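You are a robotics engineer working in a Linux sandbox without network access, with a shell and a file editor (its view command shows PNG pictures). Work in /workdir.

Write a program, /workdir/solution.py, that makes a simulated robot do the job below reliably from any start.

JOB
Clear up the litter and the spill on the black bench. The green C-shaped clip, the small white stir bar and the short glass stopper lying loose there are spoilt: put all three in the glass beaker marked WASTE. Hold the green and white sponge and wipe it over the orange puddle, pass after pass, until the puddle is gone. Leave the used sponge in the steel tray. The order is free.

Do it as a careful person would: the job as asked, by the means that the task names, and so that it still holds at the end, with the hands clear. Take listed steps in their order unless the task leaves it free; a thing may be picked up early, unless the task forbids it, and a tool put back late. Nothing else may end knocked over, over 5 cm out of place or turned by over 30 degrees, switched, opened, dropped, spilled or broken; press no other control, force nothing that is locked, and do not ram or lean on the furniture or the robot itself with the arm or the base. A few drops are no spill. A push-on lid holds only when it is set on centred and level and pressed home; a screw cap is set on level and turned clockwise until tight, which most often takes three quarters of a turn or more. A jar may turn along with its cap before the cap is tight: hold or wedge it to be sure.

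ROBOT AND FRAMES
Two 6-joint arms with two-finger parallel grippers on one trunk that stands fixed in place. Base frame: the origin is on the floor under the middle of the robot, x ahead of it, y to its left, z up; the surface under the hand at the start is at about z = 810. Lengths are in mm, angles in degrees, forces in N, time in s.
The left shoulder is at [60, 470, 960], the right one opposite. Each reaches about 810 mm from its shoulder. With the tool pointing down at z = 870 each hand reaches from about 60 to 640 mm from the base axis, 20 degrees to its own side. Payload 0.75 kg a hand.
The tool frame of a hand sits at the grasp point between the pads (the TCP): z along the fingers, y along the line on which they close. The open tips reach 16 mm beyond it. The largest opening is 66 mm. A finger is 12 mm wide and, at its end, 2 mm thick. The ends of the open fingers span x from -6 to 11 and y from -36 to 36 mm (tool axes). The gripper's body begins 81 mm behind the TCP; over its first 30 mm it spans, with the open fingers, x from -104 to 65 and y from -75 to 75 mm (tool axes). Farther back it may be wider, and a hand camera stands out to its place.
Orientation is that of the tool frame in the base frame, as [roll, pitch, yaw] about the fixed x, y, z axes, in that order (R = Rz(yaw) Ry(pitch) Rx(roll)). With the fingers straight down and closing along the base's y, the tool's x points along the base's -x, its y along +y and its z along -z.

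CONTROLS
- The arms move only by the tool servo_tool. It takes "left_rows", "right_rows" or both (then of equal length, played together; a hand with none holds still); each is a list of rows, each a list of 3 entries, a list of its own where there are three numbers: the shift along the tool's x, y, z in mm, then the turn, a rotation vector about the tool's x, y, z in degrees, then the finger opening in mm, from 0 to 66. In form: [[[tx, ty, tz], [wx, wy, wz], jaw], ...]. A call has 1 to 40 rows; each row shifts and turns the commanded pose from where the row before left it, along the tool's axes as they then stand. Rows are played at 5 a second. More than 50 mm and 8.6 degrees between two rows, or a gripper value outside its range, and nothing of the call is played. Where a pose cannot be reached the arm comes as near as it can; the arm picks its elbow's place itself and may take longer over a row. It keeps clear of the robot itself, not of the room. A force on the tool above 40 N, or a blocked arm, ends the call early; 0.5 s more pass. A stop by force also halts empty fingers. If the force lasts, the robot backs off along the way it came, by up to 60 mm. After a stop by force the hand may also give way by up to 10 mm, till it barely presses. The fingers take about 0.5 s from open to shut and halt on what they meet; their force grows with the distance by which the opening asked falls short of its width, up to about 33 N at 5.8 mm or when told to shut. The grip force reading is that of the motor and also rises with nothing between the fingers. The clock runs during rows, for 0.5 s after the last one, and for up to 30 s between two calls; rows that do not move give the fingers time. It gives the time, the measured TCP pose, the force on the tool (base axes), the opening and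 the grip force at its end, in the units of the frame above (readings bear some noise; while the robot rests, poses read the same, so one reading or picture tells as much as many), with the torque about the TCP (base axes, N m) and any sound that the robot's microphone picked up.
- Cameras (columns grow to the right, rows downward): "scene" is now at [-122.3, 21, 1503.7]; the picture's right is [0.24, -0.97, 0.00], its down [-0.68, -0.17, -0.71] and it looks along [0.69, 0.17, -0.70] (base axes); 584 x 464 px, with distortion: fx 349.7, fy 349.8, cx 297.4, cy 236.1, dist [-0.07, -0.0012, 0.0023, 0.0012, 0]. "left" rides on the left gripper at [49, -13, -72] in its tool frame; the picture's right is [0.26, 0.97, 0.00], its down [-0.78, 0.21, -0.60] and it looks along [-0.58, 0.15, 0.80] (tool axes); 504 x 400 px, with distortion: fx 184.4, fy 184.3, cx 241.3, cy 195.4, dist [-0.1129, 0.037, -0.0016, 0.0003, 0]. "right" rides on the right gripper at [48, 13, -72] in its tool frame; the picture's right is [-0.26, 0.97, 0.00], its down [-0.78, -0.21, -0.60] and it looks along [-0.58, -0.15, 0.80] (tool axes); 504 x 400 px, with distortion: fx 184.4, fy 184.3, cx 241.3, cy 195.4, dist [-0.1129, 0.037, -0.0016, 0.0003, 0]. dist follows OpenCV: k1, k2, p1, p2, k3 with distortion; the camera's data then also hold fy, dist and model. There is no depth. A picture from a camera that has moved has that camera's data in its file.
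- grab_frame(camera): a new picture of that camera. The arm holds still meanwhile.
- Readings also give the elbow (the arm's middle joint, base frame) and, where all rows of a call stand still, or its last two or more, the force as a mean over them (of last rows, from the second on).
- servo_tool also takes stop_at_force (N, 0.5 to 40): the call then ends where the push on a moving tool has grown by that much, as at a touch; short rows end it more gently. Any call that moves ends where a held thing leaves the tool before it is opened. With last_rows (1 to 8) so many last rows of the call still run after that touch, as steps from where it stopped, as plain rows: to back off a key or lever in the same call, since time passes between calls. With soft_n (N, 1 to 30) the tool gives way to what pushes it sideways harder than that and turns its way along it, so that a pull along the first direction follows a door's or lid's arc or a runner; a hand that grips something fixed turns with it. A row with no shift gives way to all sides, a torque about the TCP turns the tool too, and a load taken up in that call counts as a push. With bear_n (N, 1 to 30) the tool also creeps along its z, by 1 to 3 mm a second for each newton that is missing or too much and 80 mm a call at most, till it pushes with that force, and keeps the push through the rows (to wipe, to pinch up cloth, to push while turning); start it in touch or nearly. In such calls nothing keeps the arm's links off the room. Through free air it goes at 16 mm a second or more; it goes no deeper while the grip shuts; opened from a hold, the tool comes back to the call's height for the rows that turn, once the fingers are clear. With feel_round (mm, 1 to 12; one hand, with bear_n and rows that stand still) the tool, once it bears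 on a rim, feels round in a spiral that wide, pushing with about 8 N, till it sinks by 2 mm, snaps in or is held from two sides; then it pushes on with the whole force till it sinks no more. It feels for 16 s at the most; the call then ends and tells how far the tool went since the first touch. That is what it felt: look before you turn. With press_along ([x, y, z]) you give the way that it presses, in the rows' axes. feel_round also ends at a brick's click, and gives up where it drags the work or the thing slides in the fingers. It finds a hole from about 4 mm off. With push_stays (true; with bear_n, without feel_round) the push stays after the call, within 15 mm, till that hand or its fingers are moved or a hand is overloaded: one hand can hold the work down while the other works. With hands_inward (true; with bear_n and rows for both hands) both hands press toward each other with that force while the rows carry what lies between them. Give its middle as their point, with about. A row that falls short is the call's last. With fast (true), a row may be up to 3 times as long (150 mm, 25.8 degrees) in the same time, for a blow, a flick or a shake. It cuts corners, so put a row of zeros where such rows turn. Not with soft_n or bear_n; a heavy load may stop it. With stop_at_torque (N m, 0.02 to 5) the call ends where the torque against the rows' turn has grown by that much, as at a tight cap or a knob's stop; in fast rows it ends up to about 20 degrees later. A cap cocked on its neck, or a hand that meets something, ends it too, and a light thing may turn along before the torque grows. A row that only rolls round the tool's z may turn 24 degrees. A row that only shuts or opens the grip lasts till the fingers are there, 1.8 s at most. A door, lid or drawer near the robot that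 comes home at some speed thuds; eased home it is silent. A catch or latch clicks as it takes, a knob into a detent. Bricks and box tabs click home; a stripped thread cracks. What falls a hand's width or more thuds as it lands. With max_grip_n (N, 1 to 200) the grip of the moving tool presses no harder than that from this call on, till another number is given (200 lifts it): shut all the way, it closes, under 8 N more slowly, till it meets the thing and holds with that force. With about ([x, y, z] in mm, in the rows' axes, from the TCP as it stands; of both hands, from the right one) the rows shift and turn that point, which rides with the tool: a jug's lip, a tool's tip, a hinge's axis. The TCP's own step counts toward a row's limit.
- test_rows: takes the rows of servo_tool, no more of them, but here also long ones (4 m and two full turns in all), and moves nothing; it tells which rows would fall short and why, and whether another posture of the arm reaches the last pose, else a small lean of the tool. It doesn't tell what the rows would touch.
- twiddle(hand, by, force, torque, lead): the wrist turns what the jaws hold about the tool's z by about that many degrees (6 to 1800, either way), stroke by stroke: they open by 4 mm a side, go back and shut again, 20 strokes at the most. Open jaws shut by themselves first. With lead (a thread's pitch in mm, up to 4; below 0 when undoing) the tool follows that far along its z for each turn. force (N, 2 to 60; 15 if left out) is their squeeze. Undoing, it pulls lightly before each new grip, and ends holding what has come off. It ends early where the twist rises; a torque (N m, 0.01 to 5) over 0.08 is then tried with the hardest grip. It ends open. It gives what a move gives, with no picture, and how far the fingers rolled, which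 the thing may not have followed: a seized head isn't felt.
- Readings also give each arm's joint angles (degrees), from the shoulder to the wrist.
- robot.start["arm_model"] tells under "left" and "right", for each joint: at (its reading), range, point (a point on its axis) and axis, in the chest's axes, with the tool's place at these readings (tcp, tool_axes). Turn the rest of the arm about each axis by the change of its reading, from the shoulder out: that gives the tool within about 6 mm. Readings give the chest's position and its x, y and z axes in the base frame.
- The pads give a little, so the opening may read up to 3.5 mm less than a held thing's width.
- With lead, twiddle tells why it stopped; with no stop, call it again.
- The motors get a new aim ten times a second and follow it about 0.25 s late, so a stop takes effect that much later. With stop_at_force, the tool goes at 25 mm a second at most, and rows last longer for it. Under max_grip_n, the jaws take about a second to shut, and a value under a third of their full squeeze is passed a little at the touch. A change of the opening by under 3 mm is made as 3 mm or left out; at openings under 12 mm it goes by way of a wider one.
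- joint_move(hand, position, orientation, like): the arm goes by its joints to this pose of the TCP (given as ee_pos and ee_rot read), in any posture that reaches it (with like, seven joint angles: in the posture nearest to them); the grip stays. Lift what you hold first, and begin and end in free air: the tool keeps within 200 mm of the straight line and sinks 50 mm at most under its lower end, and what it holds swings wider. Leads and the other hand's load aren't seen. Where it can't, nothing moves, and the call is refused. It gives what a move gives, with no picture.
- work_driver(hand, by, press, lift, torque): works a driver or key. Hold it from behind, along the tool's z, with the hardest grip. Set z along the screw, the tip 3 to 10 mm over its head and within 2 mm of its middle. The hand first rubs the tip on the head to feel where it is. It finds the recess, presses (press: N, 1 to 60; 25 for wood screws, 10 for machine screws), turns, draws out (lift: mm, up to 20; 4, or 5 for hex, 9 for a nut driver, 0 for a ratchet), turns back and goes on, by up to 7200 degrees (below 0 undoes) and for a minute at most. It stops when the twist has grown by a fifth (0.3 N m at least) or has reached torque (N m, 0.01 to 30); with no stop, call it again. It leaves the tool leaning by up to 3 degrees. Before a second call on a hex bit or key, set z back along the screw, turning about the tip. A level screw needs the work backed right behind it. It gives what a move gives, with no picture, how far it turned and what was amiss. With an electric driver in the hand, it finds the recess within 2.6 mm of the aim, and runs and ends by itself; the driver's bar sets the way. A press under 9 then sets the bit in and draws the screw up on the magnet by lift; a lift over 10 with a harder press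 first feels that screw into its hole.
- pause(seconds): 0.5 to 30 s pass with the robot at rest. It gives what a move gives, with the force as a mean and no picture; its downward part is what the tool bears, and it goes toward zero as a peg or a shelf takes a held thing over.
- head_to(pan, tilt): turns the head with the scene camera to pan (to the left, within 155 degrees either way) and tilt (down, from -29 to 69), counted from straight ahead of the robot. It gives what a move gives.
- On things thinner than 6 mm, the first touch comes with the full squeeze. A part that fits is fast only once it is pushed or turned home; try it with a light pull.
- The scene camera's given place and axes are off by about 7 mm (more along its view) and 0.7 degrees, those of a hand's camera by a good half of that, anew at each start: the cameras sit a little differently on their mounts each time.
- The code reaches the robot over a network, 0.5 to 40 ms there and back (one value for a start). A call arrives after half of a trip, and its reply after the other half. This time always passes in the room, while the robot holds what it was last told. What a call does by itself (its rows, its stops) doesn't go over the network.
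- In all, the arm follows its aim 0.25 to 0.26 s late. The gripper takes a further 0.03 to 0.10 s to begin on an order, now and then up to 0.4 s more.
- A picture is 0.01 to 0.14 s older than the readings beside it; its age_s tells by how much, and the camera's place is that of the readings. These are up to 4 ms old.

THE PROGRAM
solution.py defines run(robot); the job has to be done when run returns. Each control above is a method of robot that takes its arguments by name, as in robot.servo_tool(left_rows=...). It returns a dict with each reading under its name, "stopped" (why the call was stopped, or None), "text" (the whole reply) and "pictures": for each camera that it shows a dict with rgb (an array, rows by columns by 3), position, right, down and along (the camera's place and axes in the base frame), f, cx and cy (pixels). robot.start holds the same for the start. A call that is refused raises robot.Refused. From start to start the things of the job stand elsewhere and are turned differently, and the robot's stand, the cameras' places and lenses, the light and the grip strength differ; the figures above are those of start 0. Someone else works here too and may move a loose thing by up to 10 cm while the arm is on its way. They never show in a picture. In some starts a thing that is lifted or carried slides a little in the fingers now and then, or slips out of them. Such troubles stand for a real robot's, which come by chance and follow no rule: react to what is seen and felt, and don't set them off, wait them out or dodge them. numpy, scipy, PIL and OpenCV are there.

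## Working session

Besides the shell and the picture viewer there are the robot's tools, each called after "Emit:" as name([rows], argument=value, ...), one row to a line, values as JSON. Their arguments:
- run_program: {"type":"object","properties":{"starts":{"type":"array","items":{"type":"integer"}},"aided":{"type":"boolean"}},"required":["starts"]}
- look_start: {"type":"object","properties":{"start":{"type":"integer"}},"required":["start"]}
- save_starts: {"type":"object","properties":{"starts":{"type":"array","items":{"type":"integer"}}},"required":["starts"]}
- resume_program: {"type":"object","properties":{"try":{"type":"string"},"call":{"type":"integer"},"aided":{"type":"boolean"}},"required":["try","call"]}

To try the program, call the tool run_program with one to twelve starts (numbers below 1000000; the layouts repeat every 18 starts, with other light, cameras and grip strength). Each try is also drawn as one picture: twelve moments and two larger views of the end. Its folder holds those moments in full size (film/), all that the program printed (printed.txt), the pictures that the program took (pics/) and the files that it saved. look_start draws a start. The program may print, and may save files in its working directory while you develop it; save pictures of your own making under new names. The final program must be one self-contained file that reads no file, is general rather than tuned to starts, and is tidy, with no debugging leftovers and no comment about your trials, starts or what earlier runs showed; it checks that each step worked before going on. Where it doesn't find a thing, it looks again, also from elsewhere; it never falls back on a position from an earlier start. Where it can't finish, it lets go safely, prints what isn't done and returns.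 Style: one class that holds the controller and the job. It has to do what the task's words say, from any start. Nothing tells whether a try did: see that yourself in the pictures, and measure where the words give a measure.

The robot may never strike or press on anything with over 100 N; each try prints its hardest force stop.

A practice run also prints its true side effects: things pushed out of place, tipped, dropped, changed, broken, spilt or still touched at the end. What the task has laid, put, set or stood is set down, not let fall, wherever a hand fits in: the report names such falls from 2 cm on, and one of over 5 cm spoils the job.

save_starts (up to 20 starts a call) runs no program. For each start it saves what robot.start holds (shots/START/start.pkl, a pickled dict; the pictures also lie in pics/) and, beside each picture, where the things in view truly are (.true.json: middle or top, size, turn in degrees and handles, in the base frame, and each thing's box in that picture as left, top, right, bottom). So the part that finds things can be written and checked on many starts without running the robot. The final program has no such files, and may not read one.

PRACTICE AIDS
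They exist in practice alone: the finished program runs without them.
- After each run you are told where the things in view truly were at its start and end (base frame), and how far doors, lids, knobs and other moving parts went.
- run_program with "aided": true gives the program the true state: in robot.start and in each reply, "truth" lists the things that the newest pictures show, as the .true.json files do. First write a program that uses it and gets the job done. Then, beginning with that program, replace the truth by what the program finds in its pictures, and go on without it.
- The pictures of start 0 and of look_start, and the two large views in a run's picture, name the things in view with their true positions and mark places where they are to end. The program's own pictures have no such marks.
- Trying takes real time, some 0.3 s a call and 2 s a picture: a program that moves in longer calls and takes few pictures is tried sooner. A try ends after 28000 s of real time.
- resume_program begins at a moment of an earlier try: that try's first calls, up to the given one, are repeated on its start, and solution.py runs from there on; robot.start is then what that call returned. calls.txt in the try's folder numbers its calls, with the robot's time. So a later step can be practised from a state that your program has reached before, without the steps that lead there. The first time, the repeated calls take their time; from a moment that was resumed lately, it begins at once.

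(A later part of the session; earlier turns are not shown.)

```bash
cd /workdir && ls && cat build.sh && wc -l core.py arm.py cleaner.py tail.py xlib.py x8.py && cat cleaner.py
```

```text
ana.py
arm.py
build.sh
cleaner.py
cleaner_v1.py
core.py
dev.py
errfit.py
errmodel.py
final.py
final_old.py
fingerfit.py
lanes_dbg.py
lg.py
log.txt
mont.py
my
notch.py
p2.py
p3.py
p4.py
pics
pm.py
pnp0.py
probe_lib.py
rel.py
rel2.py
replay.py
runs
shapes.py
shots
solution.py
sp.py
sp2.py
start0
t_lanes.py
t_scene.py
tail.py
tools_sum.py
wander.py
wd.py
wet_dbg.py
x1.py
x2.py
x3.py
x4.py
x5.py
x6.py
x7.py
x8.py
xlib.py
#!/bin/sh
cd /workdir
cat core.py arm.py cleaner.py > final.py
if [ "$1" = final ]; then cp final.py solution.py; else cat final.py tail.py $1 > solution.py; fi
python3 -c "import ast;ast.parse(open('solution.py').read())"
  375 core.py
  174 arm.py
  638 cleaner.py
   73 tail.py
   58 xlib.py
  106 x8.py
 1424 total


# ---------------------------------------------------------------- the job

# How each thing is taken: the fingers' opening, the height of their ends, the
# widths that a good hold may have, and the thing's own height.
GRIPS = {"stopper": SimpleNamespace(opening=38.0, height=18.0, widths=(14, 36), top=36.0),
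         "clip": SimpleNamespace(opening=44.0, height=2.5, widths=(8, 34), top=12.0),
         "stir bar": SimpleNamespace(opening=28.0, height=1.2, widths=(3, 12), top=8.0),
         "sponge": SimpleNamespace(opening=OPEN, height=10.0, widths=(8, 60), top=32.0)}
LITTER = ["stopper", "clip", "stir bar"]
GRIP_FORCE = 13.0
SLACK = 0.5                                            # by which the first joint falls short of its aim
BEAKER_LEAN = 14.0                                     # keeps the hand off what stands behind the beaker
SPONGE_LEAN = 16.0                                     # lets the arm reach the tray
DENT = 2.5                                             # a deeper one means that a finger stands on the sponge
TRAY_FLOOR, TRAY_DEPTH = np.array([170.0, 110.0]), 4.0
ZONE = np.array([[190.0, -330.0], [700.0, 600.0]])     # the part of the bench that is searched
TRAVEL = 175.0                                         # height of the finger ends between places
LOOKOUTS = [((380, 220), 235, -20), ((400, 180), 175, -70), ((400, 220), 195, 40),
            ((330, 20), 175, -60), ((300, 340), 175, -30), ((480, 90), 175, -40),
            ((500, 380), 175, -10), ((260, 160), 175, -55)]
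# By how much a thing's patch is usually larger than its shape, the play in that, and the most misfit.
LIKENESS = {"stir bar": (0.7, 1.5, 0.7), "clip": (1.3, 2.5, 1.6), "stopper": (1.3, 2.8, 1.5),
            "sponge": (0.0, 3.5, 2.0), "tray": (1.5, 8.0, 3.0)}


def sightings_of(view, name, low, high, leeway=1.0):
    """The places in a rectangle of the bench that pass for the named thing, each with a merit."""
    if name == "beaker":
        found = [fit for fit in find_beaker(view, low, high) if fit.score > 0.33 and abs(fit.grown) < 4 * leeway]
        merits = [fit.score * fit.share for fit in found]
    elif name == "puddle":
        found = find_puddle(view, low, high)
        merits = [fit.area / 5000 for fit in found]
    else:
        found = find_tray(view, low, high) if name == "tray" else find_things(view, name, low, high)
        usual, play, rough = LIKENESS[name]
        merits = [1 - (np.hypot((fit.grown - usual) / play, fit.misfit / rough) / leeway) ** 2 for fit in found]
    for fit, merit in zip(found, merits):
        fit.merit = merit * (1.0 if fit.whole else 0.5)
    return [fit for fit in found if fit.merit > 0]


class BenchCleaner:
    """Does the job with the left arm, and calibrates that arm from what it sees on the way."""

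    def __init__(self, robot):
        self.robot = robot
        self.reading = robot.start
        self.model = robot.start["arm_model"]["left"]
        view, (position, rotation) = make_view(robot.start["pictures"]["left"]), read_pose(robot.start)
        self.mount = rotation.T @ (view.position - position), rotation.T @ view.axes
        self.errors = np.zeros(len(SPREADS))
        self.marks = []         # places on the bench that have been seen
        self.rays = []          # the sightings of these marks
        self.things = {}        # the newest sighting of each thing
        self.spill = None       # the points that the puddle covered when it was first seen
        self.jaw = OPEN
        self.bias = 0.0         # how far to the side the hand aims when it takes the sponge
        self.held = None        # what the hand has taken, where, and its outline in the tool frame
        self.done = set()

    # ------------------------------------------------------------ moving

    def pose(self):
        return true_pose(posture(self.reading, self.model), self.errors)

    def play(self, rows, hand="left", **options):
        """Plays rows and tells whether they ran to their end."""
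        for first in range(0, len(rows), 40):
            self.reading = self.robot.servo_tool(**{hand + "_rows": rows[first:first + 40]}, **options)
            if self.reading["stopped"]:
                return False
        return True

    def still(self, count):
        return [[[0, 0, 0], [0, 0, 0], float(self.jaw)]] * count

    def step(self, goal, stride=40.0, rest=1, **options):
        """Moves the hand by as much as it is away from a pose."""
        read, true = read_pose(self.reading), self.pose()
        aim = goal[0] + read[0] - true[0], read[1] @ true[1].T @ goal[1]
        return self.play(rows_through(poses_between(read, aim, stride), self.jaw) + self.still(rest), **options)

    def nudge(self, shift):
        """Shifts the hand and leaves its turn alone, which keeps the finger ends from wandering."""
        position, rotation = self.pose()
        self.step((position + shift, rotation), stride=15.0)

    def lag(self, goal):
        """The way from the finger ends to their place in a pose."""
        position, rotation = self.pose()
        return goal[0] + goal[1] @ TIP - position - rotation @ TIP

    def miss(self, goal):
        """By how much the hand is off a pose: sideways, in height and in angle."""
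        lag, twist = self.lag(goal), Rotation.from_matrix(self.pose()[1] @ goal[1].T)
        return np.linalg.norm(lag[:2]), -lag[2], np.degrees(twist.magnitude())

    def move(self, goal, within=15.0):
        for _ in range(4):
            self.step(goal)
            aside, above, angle = self.miss(goal)
            if max(aside, abs(above)) < within and angle < 4:
                return
        if max(aside, abs(above)) > 2 * within:
            raise RuntimeError("the arm does not get where it is sent")

    def rise(self):
        position, rotation = self.pose()
        tips = position + rotation @ TIP
        if tips[2] < BENCH + TRAVEL - 25:
            self.step((position + UP * min(80.0, BENCH + TRAVEL + 15 - tips[2]), rotation), stride=25.0)
            self.move(within_reach(tips[:2], TRAVEL, rotation), 25.0)

    def travel(self, xy, rotation, height=TRAVEL):
        """Goes up, and over everything to a place."""
        self.rise()
        self.move(within_reach(xy, height, rotation))

    def sink(self, goal, heights):
        """Comes down to a pose in stages, each making up for the lag of the one before.

        Tells whether the hand got there without meeting something."""
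        for height in heights:
            self.step(raised(goal, height), stride=15.0)
        for _ in range(3):
            if self.miss(goal)[1] < 0.7 or self.reading["left_force"][2] > 15:
                break
            self.step(goal)
        return self.miss(goal)[1] < 2.0

    def set_jaw(self, opening, **options):
        """Opens or shuts the fingers, and waits till they stand still."""
        self.jaw = opening
        for _ in range(5):
            before = self.reading["left_width"]
            self.play(self.still(3), **options)
            if min(abs(self.reading["left_width"] - width) for width in (before, opening)) < 1.5:
                break

    def park_right_arm(self):
        start, goal = read_pose(self.reading, "right"), (np.array([300.0, -440.0, 1150.0]), pointing(0))
        if start[0][1] > -400:
            self.play(rows_through(poses_between(start, goal, 40.0), OPEN), "right")

    # ------------------------------------------------------------ seeing

    def look(self, camera="left"):
        view = make_view(self.robot.grab_frame(camera=camera)["pictures"][camera])
        view.given, view.width = (view.position, view.axes), self.reading["left_width"]
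        view.stance = posture(self.reading, self.model) if camera == "left" else None
        self.aim(view)
        position, rotation = self.pose()
        parts = [finger_points(view.width, side) for side in (-1, 1)] + ([self.held.points] if self.held else [])
        for part in parts:
            hidden = project(view, part @ rotation.T + position)
            cv2.fillConvexPoly(view.free, cv2.convexHull(np.clip(hidden, -999, 1999).astype(np.int32)), 0)
        return view

    def camera_pose(self, stance, given, errors):
        if stance is None:
            return given[0] + errors[15:18], turn(errors[12:15]) @ given[1]
        position, rotation = true_pose(stance, errors)
        return position + rotation @ self.mount[0], rotation @ self.mount[1]

    def aim(self, view):
        view.position, view.axes = self.camera_pose(view.stance, view.given, self.errors)

    def calibrate_mount(self):
        """Finds how the camera sits on the hand, from the fingers held up against the wall."""
        fits = []
        for position, yaw in (((400, 300, 1060), 0), ((400, 150, 1060), -20), ((400, 420, 1060), 10)):
            self.move((np.array(position, float), pointing(yaw, 65)), 25.0)
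            views = []
            for opening in (40.0, OPEN):
                self.set_jaw(opening)
                views.append(self.look())
            fits.append(fit_mount(views, self.mount))
            if fits[-1][1] > 0.7:
                break
        self.mount = max(fits, key=lambda fit: fit[1])[0]

    def add_ray(self, view, name, fit, mark):
        """Keeps a sighting for the calibration; with no mark given, it starts a new one."""
        level = BENCH + LEVELS[name]
        if mark is None:
            mark = len(self.marks)
            self.marks.append(np.array(fit.xy))
        ray = (np.r_[fit.xy, level] - view.position) @ view.axes
        if fit.whole and name != "tray":
            spread = (0.2 + 0.3 * np.linalg.norm(ray) / view.focal[0]) * (1 if name in ("clip", "stir bar") else 1.6)
            self.rays.append(SimpleNamespace(view=view, mark=mark, level=level, spread=spread,
                                             way=ray / np.linalg.norm(ray)))
        fit.view, fit.mark, fit.level, fit.ray = view, mark, level, ray
        return mark

    def calibrate(self):
        """Finds the errors of the arm and the head with which all sightings of each mark agree."""
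        by_hand = [ray for ray in self.rays if ray.view.stance is not None]
        by_head = [ray for ray in self.rays if ray.view.stance is None]
        if not by_hand:
            return
        stances = [np.array(part) for part in zip(*(ray.view.stance for ray in by_hand))]
        givens = [np.array([ray.view.given[part] for ray in by_head]).reshape(shape)
                  for part, shape in ((0, (-1, 3)), (1, (-1, 3, 3)))]
        marks, levels, spreads, ways = (np.array([getattr(ray, key) for ray in by_hand + by_head])
                                        for key in ("mark", "level", "spread", "way"))
        known = np.ravel(self.marks)

        def residual(guess):
            errors, places = guess[:len(SPREADS)], guess[len(SPREADS):]
            positions, axes = (np.concatenate(part) for part in zip(self.camera_pose(stances, None, errors),
                                                                    self.camera_pose(None, givens, errors)))
            local = np.einsum("ni,nij->nj", np.c_[places.reshape(-1, 2)[marks], levels] - positions, axes)
            off = local - ways * np.linalg.norm(local, axis=1)[:, None]
            return np.r_[np.ravel(off / spreads[:, None]), errors / SPREADS, (places - known) / 200]

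        best = least_squares(residual, np.r_[self.errors, known], loss="soft_l1", max_nfev=60).x
        self.errors, self.marks = best[:len(SPREADS)], list(best[len(SPREADS):].reshape(-1, 2))
        for fit in self.things.values():
            self.aim(fit.view)
            fit.xy = cast(fit.view, fit.view.position + fit.view.axes @ fit.ray, fit.level)

    def calibrate_roughly(self, views):
        """A first calibration, from the things that nothing else can be taken for."""
        marks = {}
        for view in views:
            for name in ("sponge", "clip", "puddle", "beaker"):
                fits = [fit for fit in sightings_of(view, name, *ZONE, leeway=2.5) if fit.whole
                        and (name not in marks or np.linalg.norm(fit.xy - self.marks[marks[name]]) < 90)]
                if fits:
                    marks[name] = self.add_ray(view, name, max(fits, key=lambda fit: fit.merit), marks.get(name))
        self.calibrate()
        self.marks, self.rays = [], []

    def overview(self):
        """A picture from the head, with the arm out of the way."""
        self.travel((300, 450), pointing(0), 250)
        return self.look("scene")

    def agree(self, views, name):
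        """The sightings of a thing at the place on which the views agree best."""
        fits = []
        for view in views:
            if name not in view.found:
                view.found[name] = sightings_of(view, name, *ZONE)
            fits += [(view, fit) for fit in view.found[name]]
        near = 25.0 if name == "tray" else 8.0
        groups = [[(view, fit) for view, fit in fits if np.linalg.norm(fit.xy - seed.xy) < near] for _, seed in fits]
        groups = [group for group in groups if len(group) > 1 or name in ("sponge", "puddle", "tray")]
        return max(groups, key=lambda group: sum(fit.merit for _, fit in group), default=[])

    def survey(self, wanted):
        """Looks over the bench, and from more and more places while a wanted thing is missing."""
        views = [self.overview()]
        for count, (xy, height, yaw) in enumerate(LOOKOUTS, 1):
            self.travel(xy, pointing(yaw), height)
            views.append(self.look())
            if count == 3 and not self.rays:
                self.calibrate_roughly(views)
            for view in views:
                self.aim(view)
                view.found = getattr(view, "found", {})
            if count >= 3 and all(self.agree(views, name) for name in wanted):
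                break
        for name in LEVELS:
            group, mark = self.agree(views, name), None
            self.things.pop(name, None)
            for view, fit in sorted(group, key=lambda pair: pair[1].merit / pair[1].grain):
                mark = self.add_ray(view, name, fit, mark)
                self.things[name] = fit
        self.calibrate()
        return views

    def sight(self, view, name, span):
< truncated lines 342-394 >
...s reach allows."""
        tray, plans = self.things["tray"], []
        frame = turn(UP * tray.yaw)[:2, :2]
        for along, across, twist in product(range(-35, 36, 7), (-12, 0, 12), range(-40, 41, 8)):
            xy, yaw = tray.xy + frame @ (along, across), outward(tray.xy) + twist
            corners = (placed(SHAPES["sponge"], xy, yaw)[:, :2] - tray.xy) @ frame
            spare = (TRAY_FLOOR / 2 - np.abs(corners)).min()
            for tilt in range(0, 21, 4):
                rotation = pointing(yaw, self.held.lean + tilt)
                reach = stretch(tips_at(xy, self.held.height, rotation))
                plans.append((2 * max(15 - spare, 0) + max(reach - EASY_REACH, 0) + 20 * max(reach - FULL_REACH, 0)
                              + 2 * tilt + 0.02 * abs(along), xy, rotation))
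        return min(plans, key=lambda plan: plan[0])[1:]

    def plan_lane(self, wet, radius, twist):
        """The longest free arc about the shoulder near the wet points, and how well it covers each.

        On such an arc only the first joint moves, so the pressure stays even."""
        obstacles, points = self.obstacles("sponge"), np.vstack([hand_points(35.0), self.held.points])
        ways, step, spill = outward(wet.T), np.degrees(7 / radius), cKDTree(self.spill)
        stops = []
        for way in np.arange(ways.min() - 6 * step, ways.max() + 6 * step, step):
            xy, yaw = SHOULDER[:2] + radius * heading(way), way + twist
            pose = tips_at(xy, self.held.height, pointing(yaw, self.held.lean))
            room = room_round(pose, points, obstacles)
            free = (room > 8 and stretch(pose) < FULL_REACH
                    and spill.query(placed(SHAPES["sponge"], xy, yaw)[:, :2])[0].max() < 62)
            depth = (SPONGE[:2] / 2 - np.abs((wet - xy) @ turn(UP * yaw)[:2, :2])).min(1)
            stops.append(SimpleNamespace(pose=pose, room=room, free=free, depth=depth))
        lane = max((list(run) for free, run in groupby(stops, lambda stop: stop.free) if free), key=len, default=[])
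        if len(lane) < 4:
            return [], np.zeros(len(wet))
        cover = np.clip((np.max([stop.depth for stop in lane], axis=0) - 6) / 16, 0, 1) * min(len(lane) / 8, 1) ** 0.5
        return [stop.pose for stop in (lane if lane[0].room >= lane[-1].room else lane[::-1])], cover

    def plan_lanes(self, wet):
        """A few lanes, all with the same twist of the hand, that cover the wet points best."""
        radii, plans = np.linalg.norm(wet - SHOULDER[:2], axis=1), []
        for twist in (0, -30, 30, -60, 60, -90, 90, -115, 115):
            choices = [self.plan_lane(wet, radius, twist) for radius in np.arange(radii.min() - 24, radii.max() + 24, 8)]
            lanes, covered = [], np.zeros(len(wet))
            for _ in range(4):
                lane, cover = max(choices, key=lambda choice: np.maximum(choice[1], covered).sum())
                if np.maximum(cover, covered).mean() > covered.mean() + 0.02:
                    lanes, covered = lanes + [lane], np.maximum(cover, covered)
            plans.append((covered.mean() - 3e-4 * abs(twist), lanes))
            if covered.mean() > 0.97:
                break
        return max(plans, key=lambda plan: plan[0])[1]

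    # ------------------------------------------------------------ taking and letting go

    def close_in(self, name):
        """Comes down over a thing, looking again and again. Gives the pose for the grasp, or None."""
        for _ in range(4):
            height, rotation = self.plan_grasp(name)
            self.jaw = GRIPS[name].opening
            self.travel(self.things[name].xy, rotation)
            planned = self.things[name]
            for above, span in ((110, 150), (45, 130), (14, 90)):
                self.step(within_reach(self.things[name].xy, GRIPS[name].top + above, rotation))
                if self.sight(self.look(), name, span) is None and above < 100:
                    return None
                now = self.things[name]
                turned = 0 if name == "stopper" else wrap(now.yaw - planned.yaw, 180)
                if np.linalg.norm(now.xy - planned.xy) > 15 or abs(turned) > 20:
                    break
                rotation, planned = turn(UP * turned) @ rotation, now
            else:
                return tips_at(now.xy, height, rotation)
        return None

    def settle(self, goal, aboves):
        """Comes down by small steps over a pose till the hand stands right above it."""
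        for count, above in enumerate(aboves):
            self.step(raised(goal, above))
            if count > 1 and self.miss(goal)[0] < 1.2:
                break

    def straddle(self, goal):
        """Gets the fingers down round the sponge, which is nearly as wide as they open.

        A finger that lands on its edge would tip it over, so the hand looks for a dent on the
        way down. If there is one it draws back, and aims farther that way the next time."""
        across, over = goal[1][:, 1], GRIPS["sponge"].top - GRIPS["sponge"].height
        goal = goal[0] + across * self.bias, goal[1]
        for above in (10.0, 8.0):
            self.step(raised(goal, over + above))
        for above in np.linspace(6.5, 3.0, 8):
            aside = self.lag(goal) @ across
            if abs(aside) < 0.5:
                break
            self.nudge(across * aside + UP * min(self.lag(goal)[2] + over + above, 0))
        for above in (over - 7, over - 14, 0.0):
            self.nudge(UP * (self.lag(goal)[2] + above))
            dents = find_dents(self.look(), self.pose())
            if dents.max() > DENT:
                self.bias = float(np.clip(self.bias + (0.8 if dents[1] > dents[0] else -0.8), -3, 3))
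                self.withdraw()
                return False
        return True

    def withdraw(self):
        """Draws the open fingers up off the sponge, and works it loose if it comes along."""
        low, size = self.pose(), green_share(self.look())
        for twist in (7.0, -7.0, 12.0, -12.0, 0.0):
            self.nudge(UP * 45)
            if green_share(self.look()) < max(0.85 * size, 0.05):
                return
            self.sink(low, [12.0])
            for angle, deeper in ((twist, 3.0), (-twist, 5.0), (0.0, 5.0)):
                self.step(tips_at(low[0] + low[1] @ TIP, (low[0] + low[1] @ TIP)[2] - BENCH - deeper,
                                  turn(UP * angle) @ low[1]))

    def reach_round(self, name, floor):
        """Brings the open fingers down on both sides of a thing, and tells whether that worked."""
        over = GRIPS[name].top - GRIPS[name].height
        for _ in range(10):
            goal = self.close_in(name)
            if goal is None:
                return False
            if name != "sponge":
                self.settle(goal, over + np.array([10.0, 7.0, 4.5, 3.5, 2.5, 2.0]))
                return self.sink(goal, [over / 2, 2.0])
            if self.straddle(raised(goal, floor)):
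                return True
        return False

    def pick(self, name):
        floor = TRAY_DEPTH * (name == "sponge" and self.sponge_in_tray())
        if not self.reach_round(name, floor):
            return False
        self.set_jaw(0.0, max_grip_n=GRIP_FORCE)
        fit, (position, rotation) = self.things.pop(name), self.pose()
        outline = SHAPES[name] * [1.1, 1.1, 1]
        outline = np.vstack([outline + UP * 3, outline * [1, 1, 0] - UP * 3]) + UP * floor
        self.held = SimpleNamespace(name=name, xy=fit.xy, floor=floor, rotation=rotation, height=GRIPS[name].height,
                                    lean=np.linalg.norm(swing_and_yaw((position, rotation))[:3]),
                                    points=(placed(outline, fit.xy, fit.yaw) - position) @ rotation)
        return self.holds()

    def holds(self):
        least, most = GRIPS[self.held.name].widths
        return least < self.reading["left_width"] < most

    def release(self, opening):
        self.set_jaw(min(opening, OPEN))
        name, self.held = self.held.name, None
        if name == "sponge":
            self.withdraw()
        self.rise()

    def set_down(self, xy, rotation, floor):
        """Lowers the held thing till it rests, from wherever the hand is over the place, and lets go."""
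        self.sink(tips_at(xy, floor + self.held.height - 1, rotation), [45, 20, 8, 3])
        self.release(GRIPS[self.held.name].opening)

    def let_go(self):
        """Puts back whatever is still in the hand, and takes the hand up."""
        if self.held and self.holds():
            self.travel(self.held.xy, self.held.rotation)
            self.set_down(self.held.xy, self.held.rotation, self.held.floor)
        elif self.held:
            self.release(self.reading["left_width"] + 14)
        self.rise()
        self.jaw = OPEN

    # ------------------------------------------------------------ the litter

    def drop_in_beaker(self):
        """Lowers the held piece into the beaker as far as the fingers fit, and lets go."""
        for _ in range(4):
            rotation = pointing(outward(self.things["beaker"].xy), BEAKER_LEAN)
            self.travel(self.things["beaker"].xy, rotation)
            for above in (None, 35):
                if above:
                    self.step(tips_at(self.things["beaker"].xy, RIM_HEIGHT + above, rotation))
                moved = self.sight(self.look(), "beaker", 130) if self.holds() else None
                if moved is None:
                    return False
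                if moved > 15:
                    break
            else:
                opening = self.reading["left_width"] + 10
                depth = float(np.clip(2.1 * (27 - opening / 2), 8, 28))
                mouth = tips_at(self.things["beaker"].xy, RIM_HEIGHT, rotation)
                for along in (-20, 0, depth / 2, depth):
                    self.step((mouth[0] + rotation[:, 2] * along, rotation), stride=15.0)
                if not self.holds():
                    return False
                self.release(opening)
                return True
        return False

    def lies_about(self, name):
        """Whether the piece has been seen on the bench, outside the beaker."""
        return name in self.things and not ("beaker" in self.things and np.linalg.norm(
            self.things[name].xy - self.things["beaker"].xy) < RIM_RADIUS)

    def clear_litter(self, name):
        for _ in range(5):
            if self.lies_about(name) and "beaker" in self.things:
                if self.pick(name) and self.drop_in_beaker():
                    return True
                self.let_go()
            self.survey([name, "beaker"])
            if not self.lies_about(name):
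                return name in self.things
        return False

    # ------------------------------------------------------------ the spill

    def stroke(self, lane, press):
        """Presses the sponge down at one end of a lane and wipes to and fro three times."""
        self.move(raised(lane[0], 40))
        self.sink(raised(lane[0], -press), [20, 9, 3])
        for end in [lane[-1], lane[0]] * 3:
            (position, rotation), sweep = read_pose(self.reading), outward(end[0]) - outward(self.pose()[0])
            sweep += np.sign(sweep) * SLACK
            arc = [(SHOULDER + turn(UP * angle) @ (position - SHOULDER), turn(UP * angle) @ rotation)
                   for angle in np.linspace(0, sweep, len(lane) // 2 + 1)]
            if not self.play(rows_through(arc, self.jaw)):
                break
        self.step(raised(self.pose(), 65))

    def wipe(self):
        """Wipes pass after pass till no tinge is left, or the sponge is lost."""
        for press in (4.0, 5.0, 6.0, 6.0, 7.0, 7.0, 7.0, None):
            middle = self.spill.mean(0)
            self.travel(middle + (20, 0), pointing(outward(middle), self.held.lean), TRAVEL + 15)
            if not self.holds():
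                return False
            wet = find_wet(self.look("scene"), self.spill)
            if not len(wet):
                return True
            lanes = self.plan_lanes(wet[::len(wet) // 400 + 1]) if press else []
            if not lanes:
                return False
            position, rotation = lanes[0][0]
            self.travel((position + rotation @ TIP)[:2], rotation)
            for lane in lanes:
                if self.holds():
                    self.stroke(lane, press)

    def put_in_tray(self):
        for _ in range(4):
            xy, rotation = self.plan_rest()
            self.travel(xy, rotation)
            for height in (None, 90):
                if height:
                    self.step(tips_at(xy, height, rotation))
                if not self.holds():
                    return
                if (self.sight(self.look("scene"), "tray", 260) or 0) > 15:
                    break
            else:
                self.set_down(xy, rotation, TRAY_DEPTH)
                return

    def sponge_in_tray(self):
        if not {"sponge", "tray"} <= set(self.things):
            return False
        sponge, tray = self.things["sponge"], self.things["tray"]
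        corners = (placed(SHAPES["sponge"], sponge.xy, sponge.yaw)[:, :2] - tray.xy) @ turn(UP * tray.yaw)[:2, :2]
        return bool((np.abs(corners) < TRAY_FLOOR / 2 + 18).all())

    def clear_spill(self):
        for _ in range(5):
            if {"sponge", "tray"} <= set(self.things) and self.pick("sponge"):
                if "puddle" not in self.done and self.wipe():
                    self.done.add("puddle")
                if self.holds():
                    self.put_in_tray()
            self.let_go()
            self.survey(["sponge", "tray"])
            if "sponge" not in self.things or ("puddle" in self.done and self.sponge_in_tray()):
                return

    # ------------------------------------------------------------ the whole job

    def work(self):
        self.park_right_arm()
        self.reading = self.robot.head_to(pan=12, tilt=50)
        self.calibrate_mount()
        self.survey(list(LEVELS))
        for name in LITTER:
            if self.clear_litter(name):
                self.done.add(name)
        self.survey(["sponge", "tray", "beaker", "puddle"])
        if "puddle" in self.things:
            self.spill = self.things["puddle"].xy + self.things["puddle"].points
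            self.clear_spill()
        if self.sponge_in_tray():
            self.done.add("sponge")

    def run(self):
        try:
            self.work()
        except (RuntimeError, self.robot.Refused) as trouble:
            print("Stopped:", trouble)
            self.let_go()
        aims = {**{name: f"the {name} is not known to be in the beaker" for name in LITTER},
                "puddle": "the puddle is not wiped up", "sponge": "the sponge is not in the tray"}
        undone = [text for name, text in aims.items() if name not in self.done]
        print("Not done: " + "; ".join(undone) if undone else "All done.")


def run(robot):
    BenchCleaner(robot).run()
```

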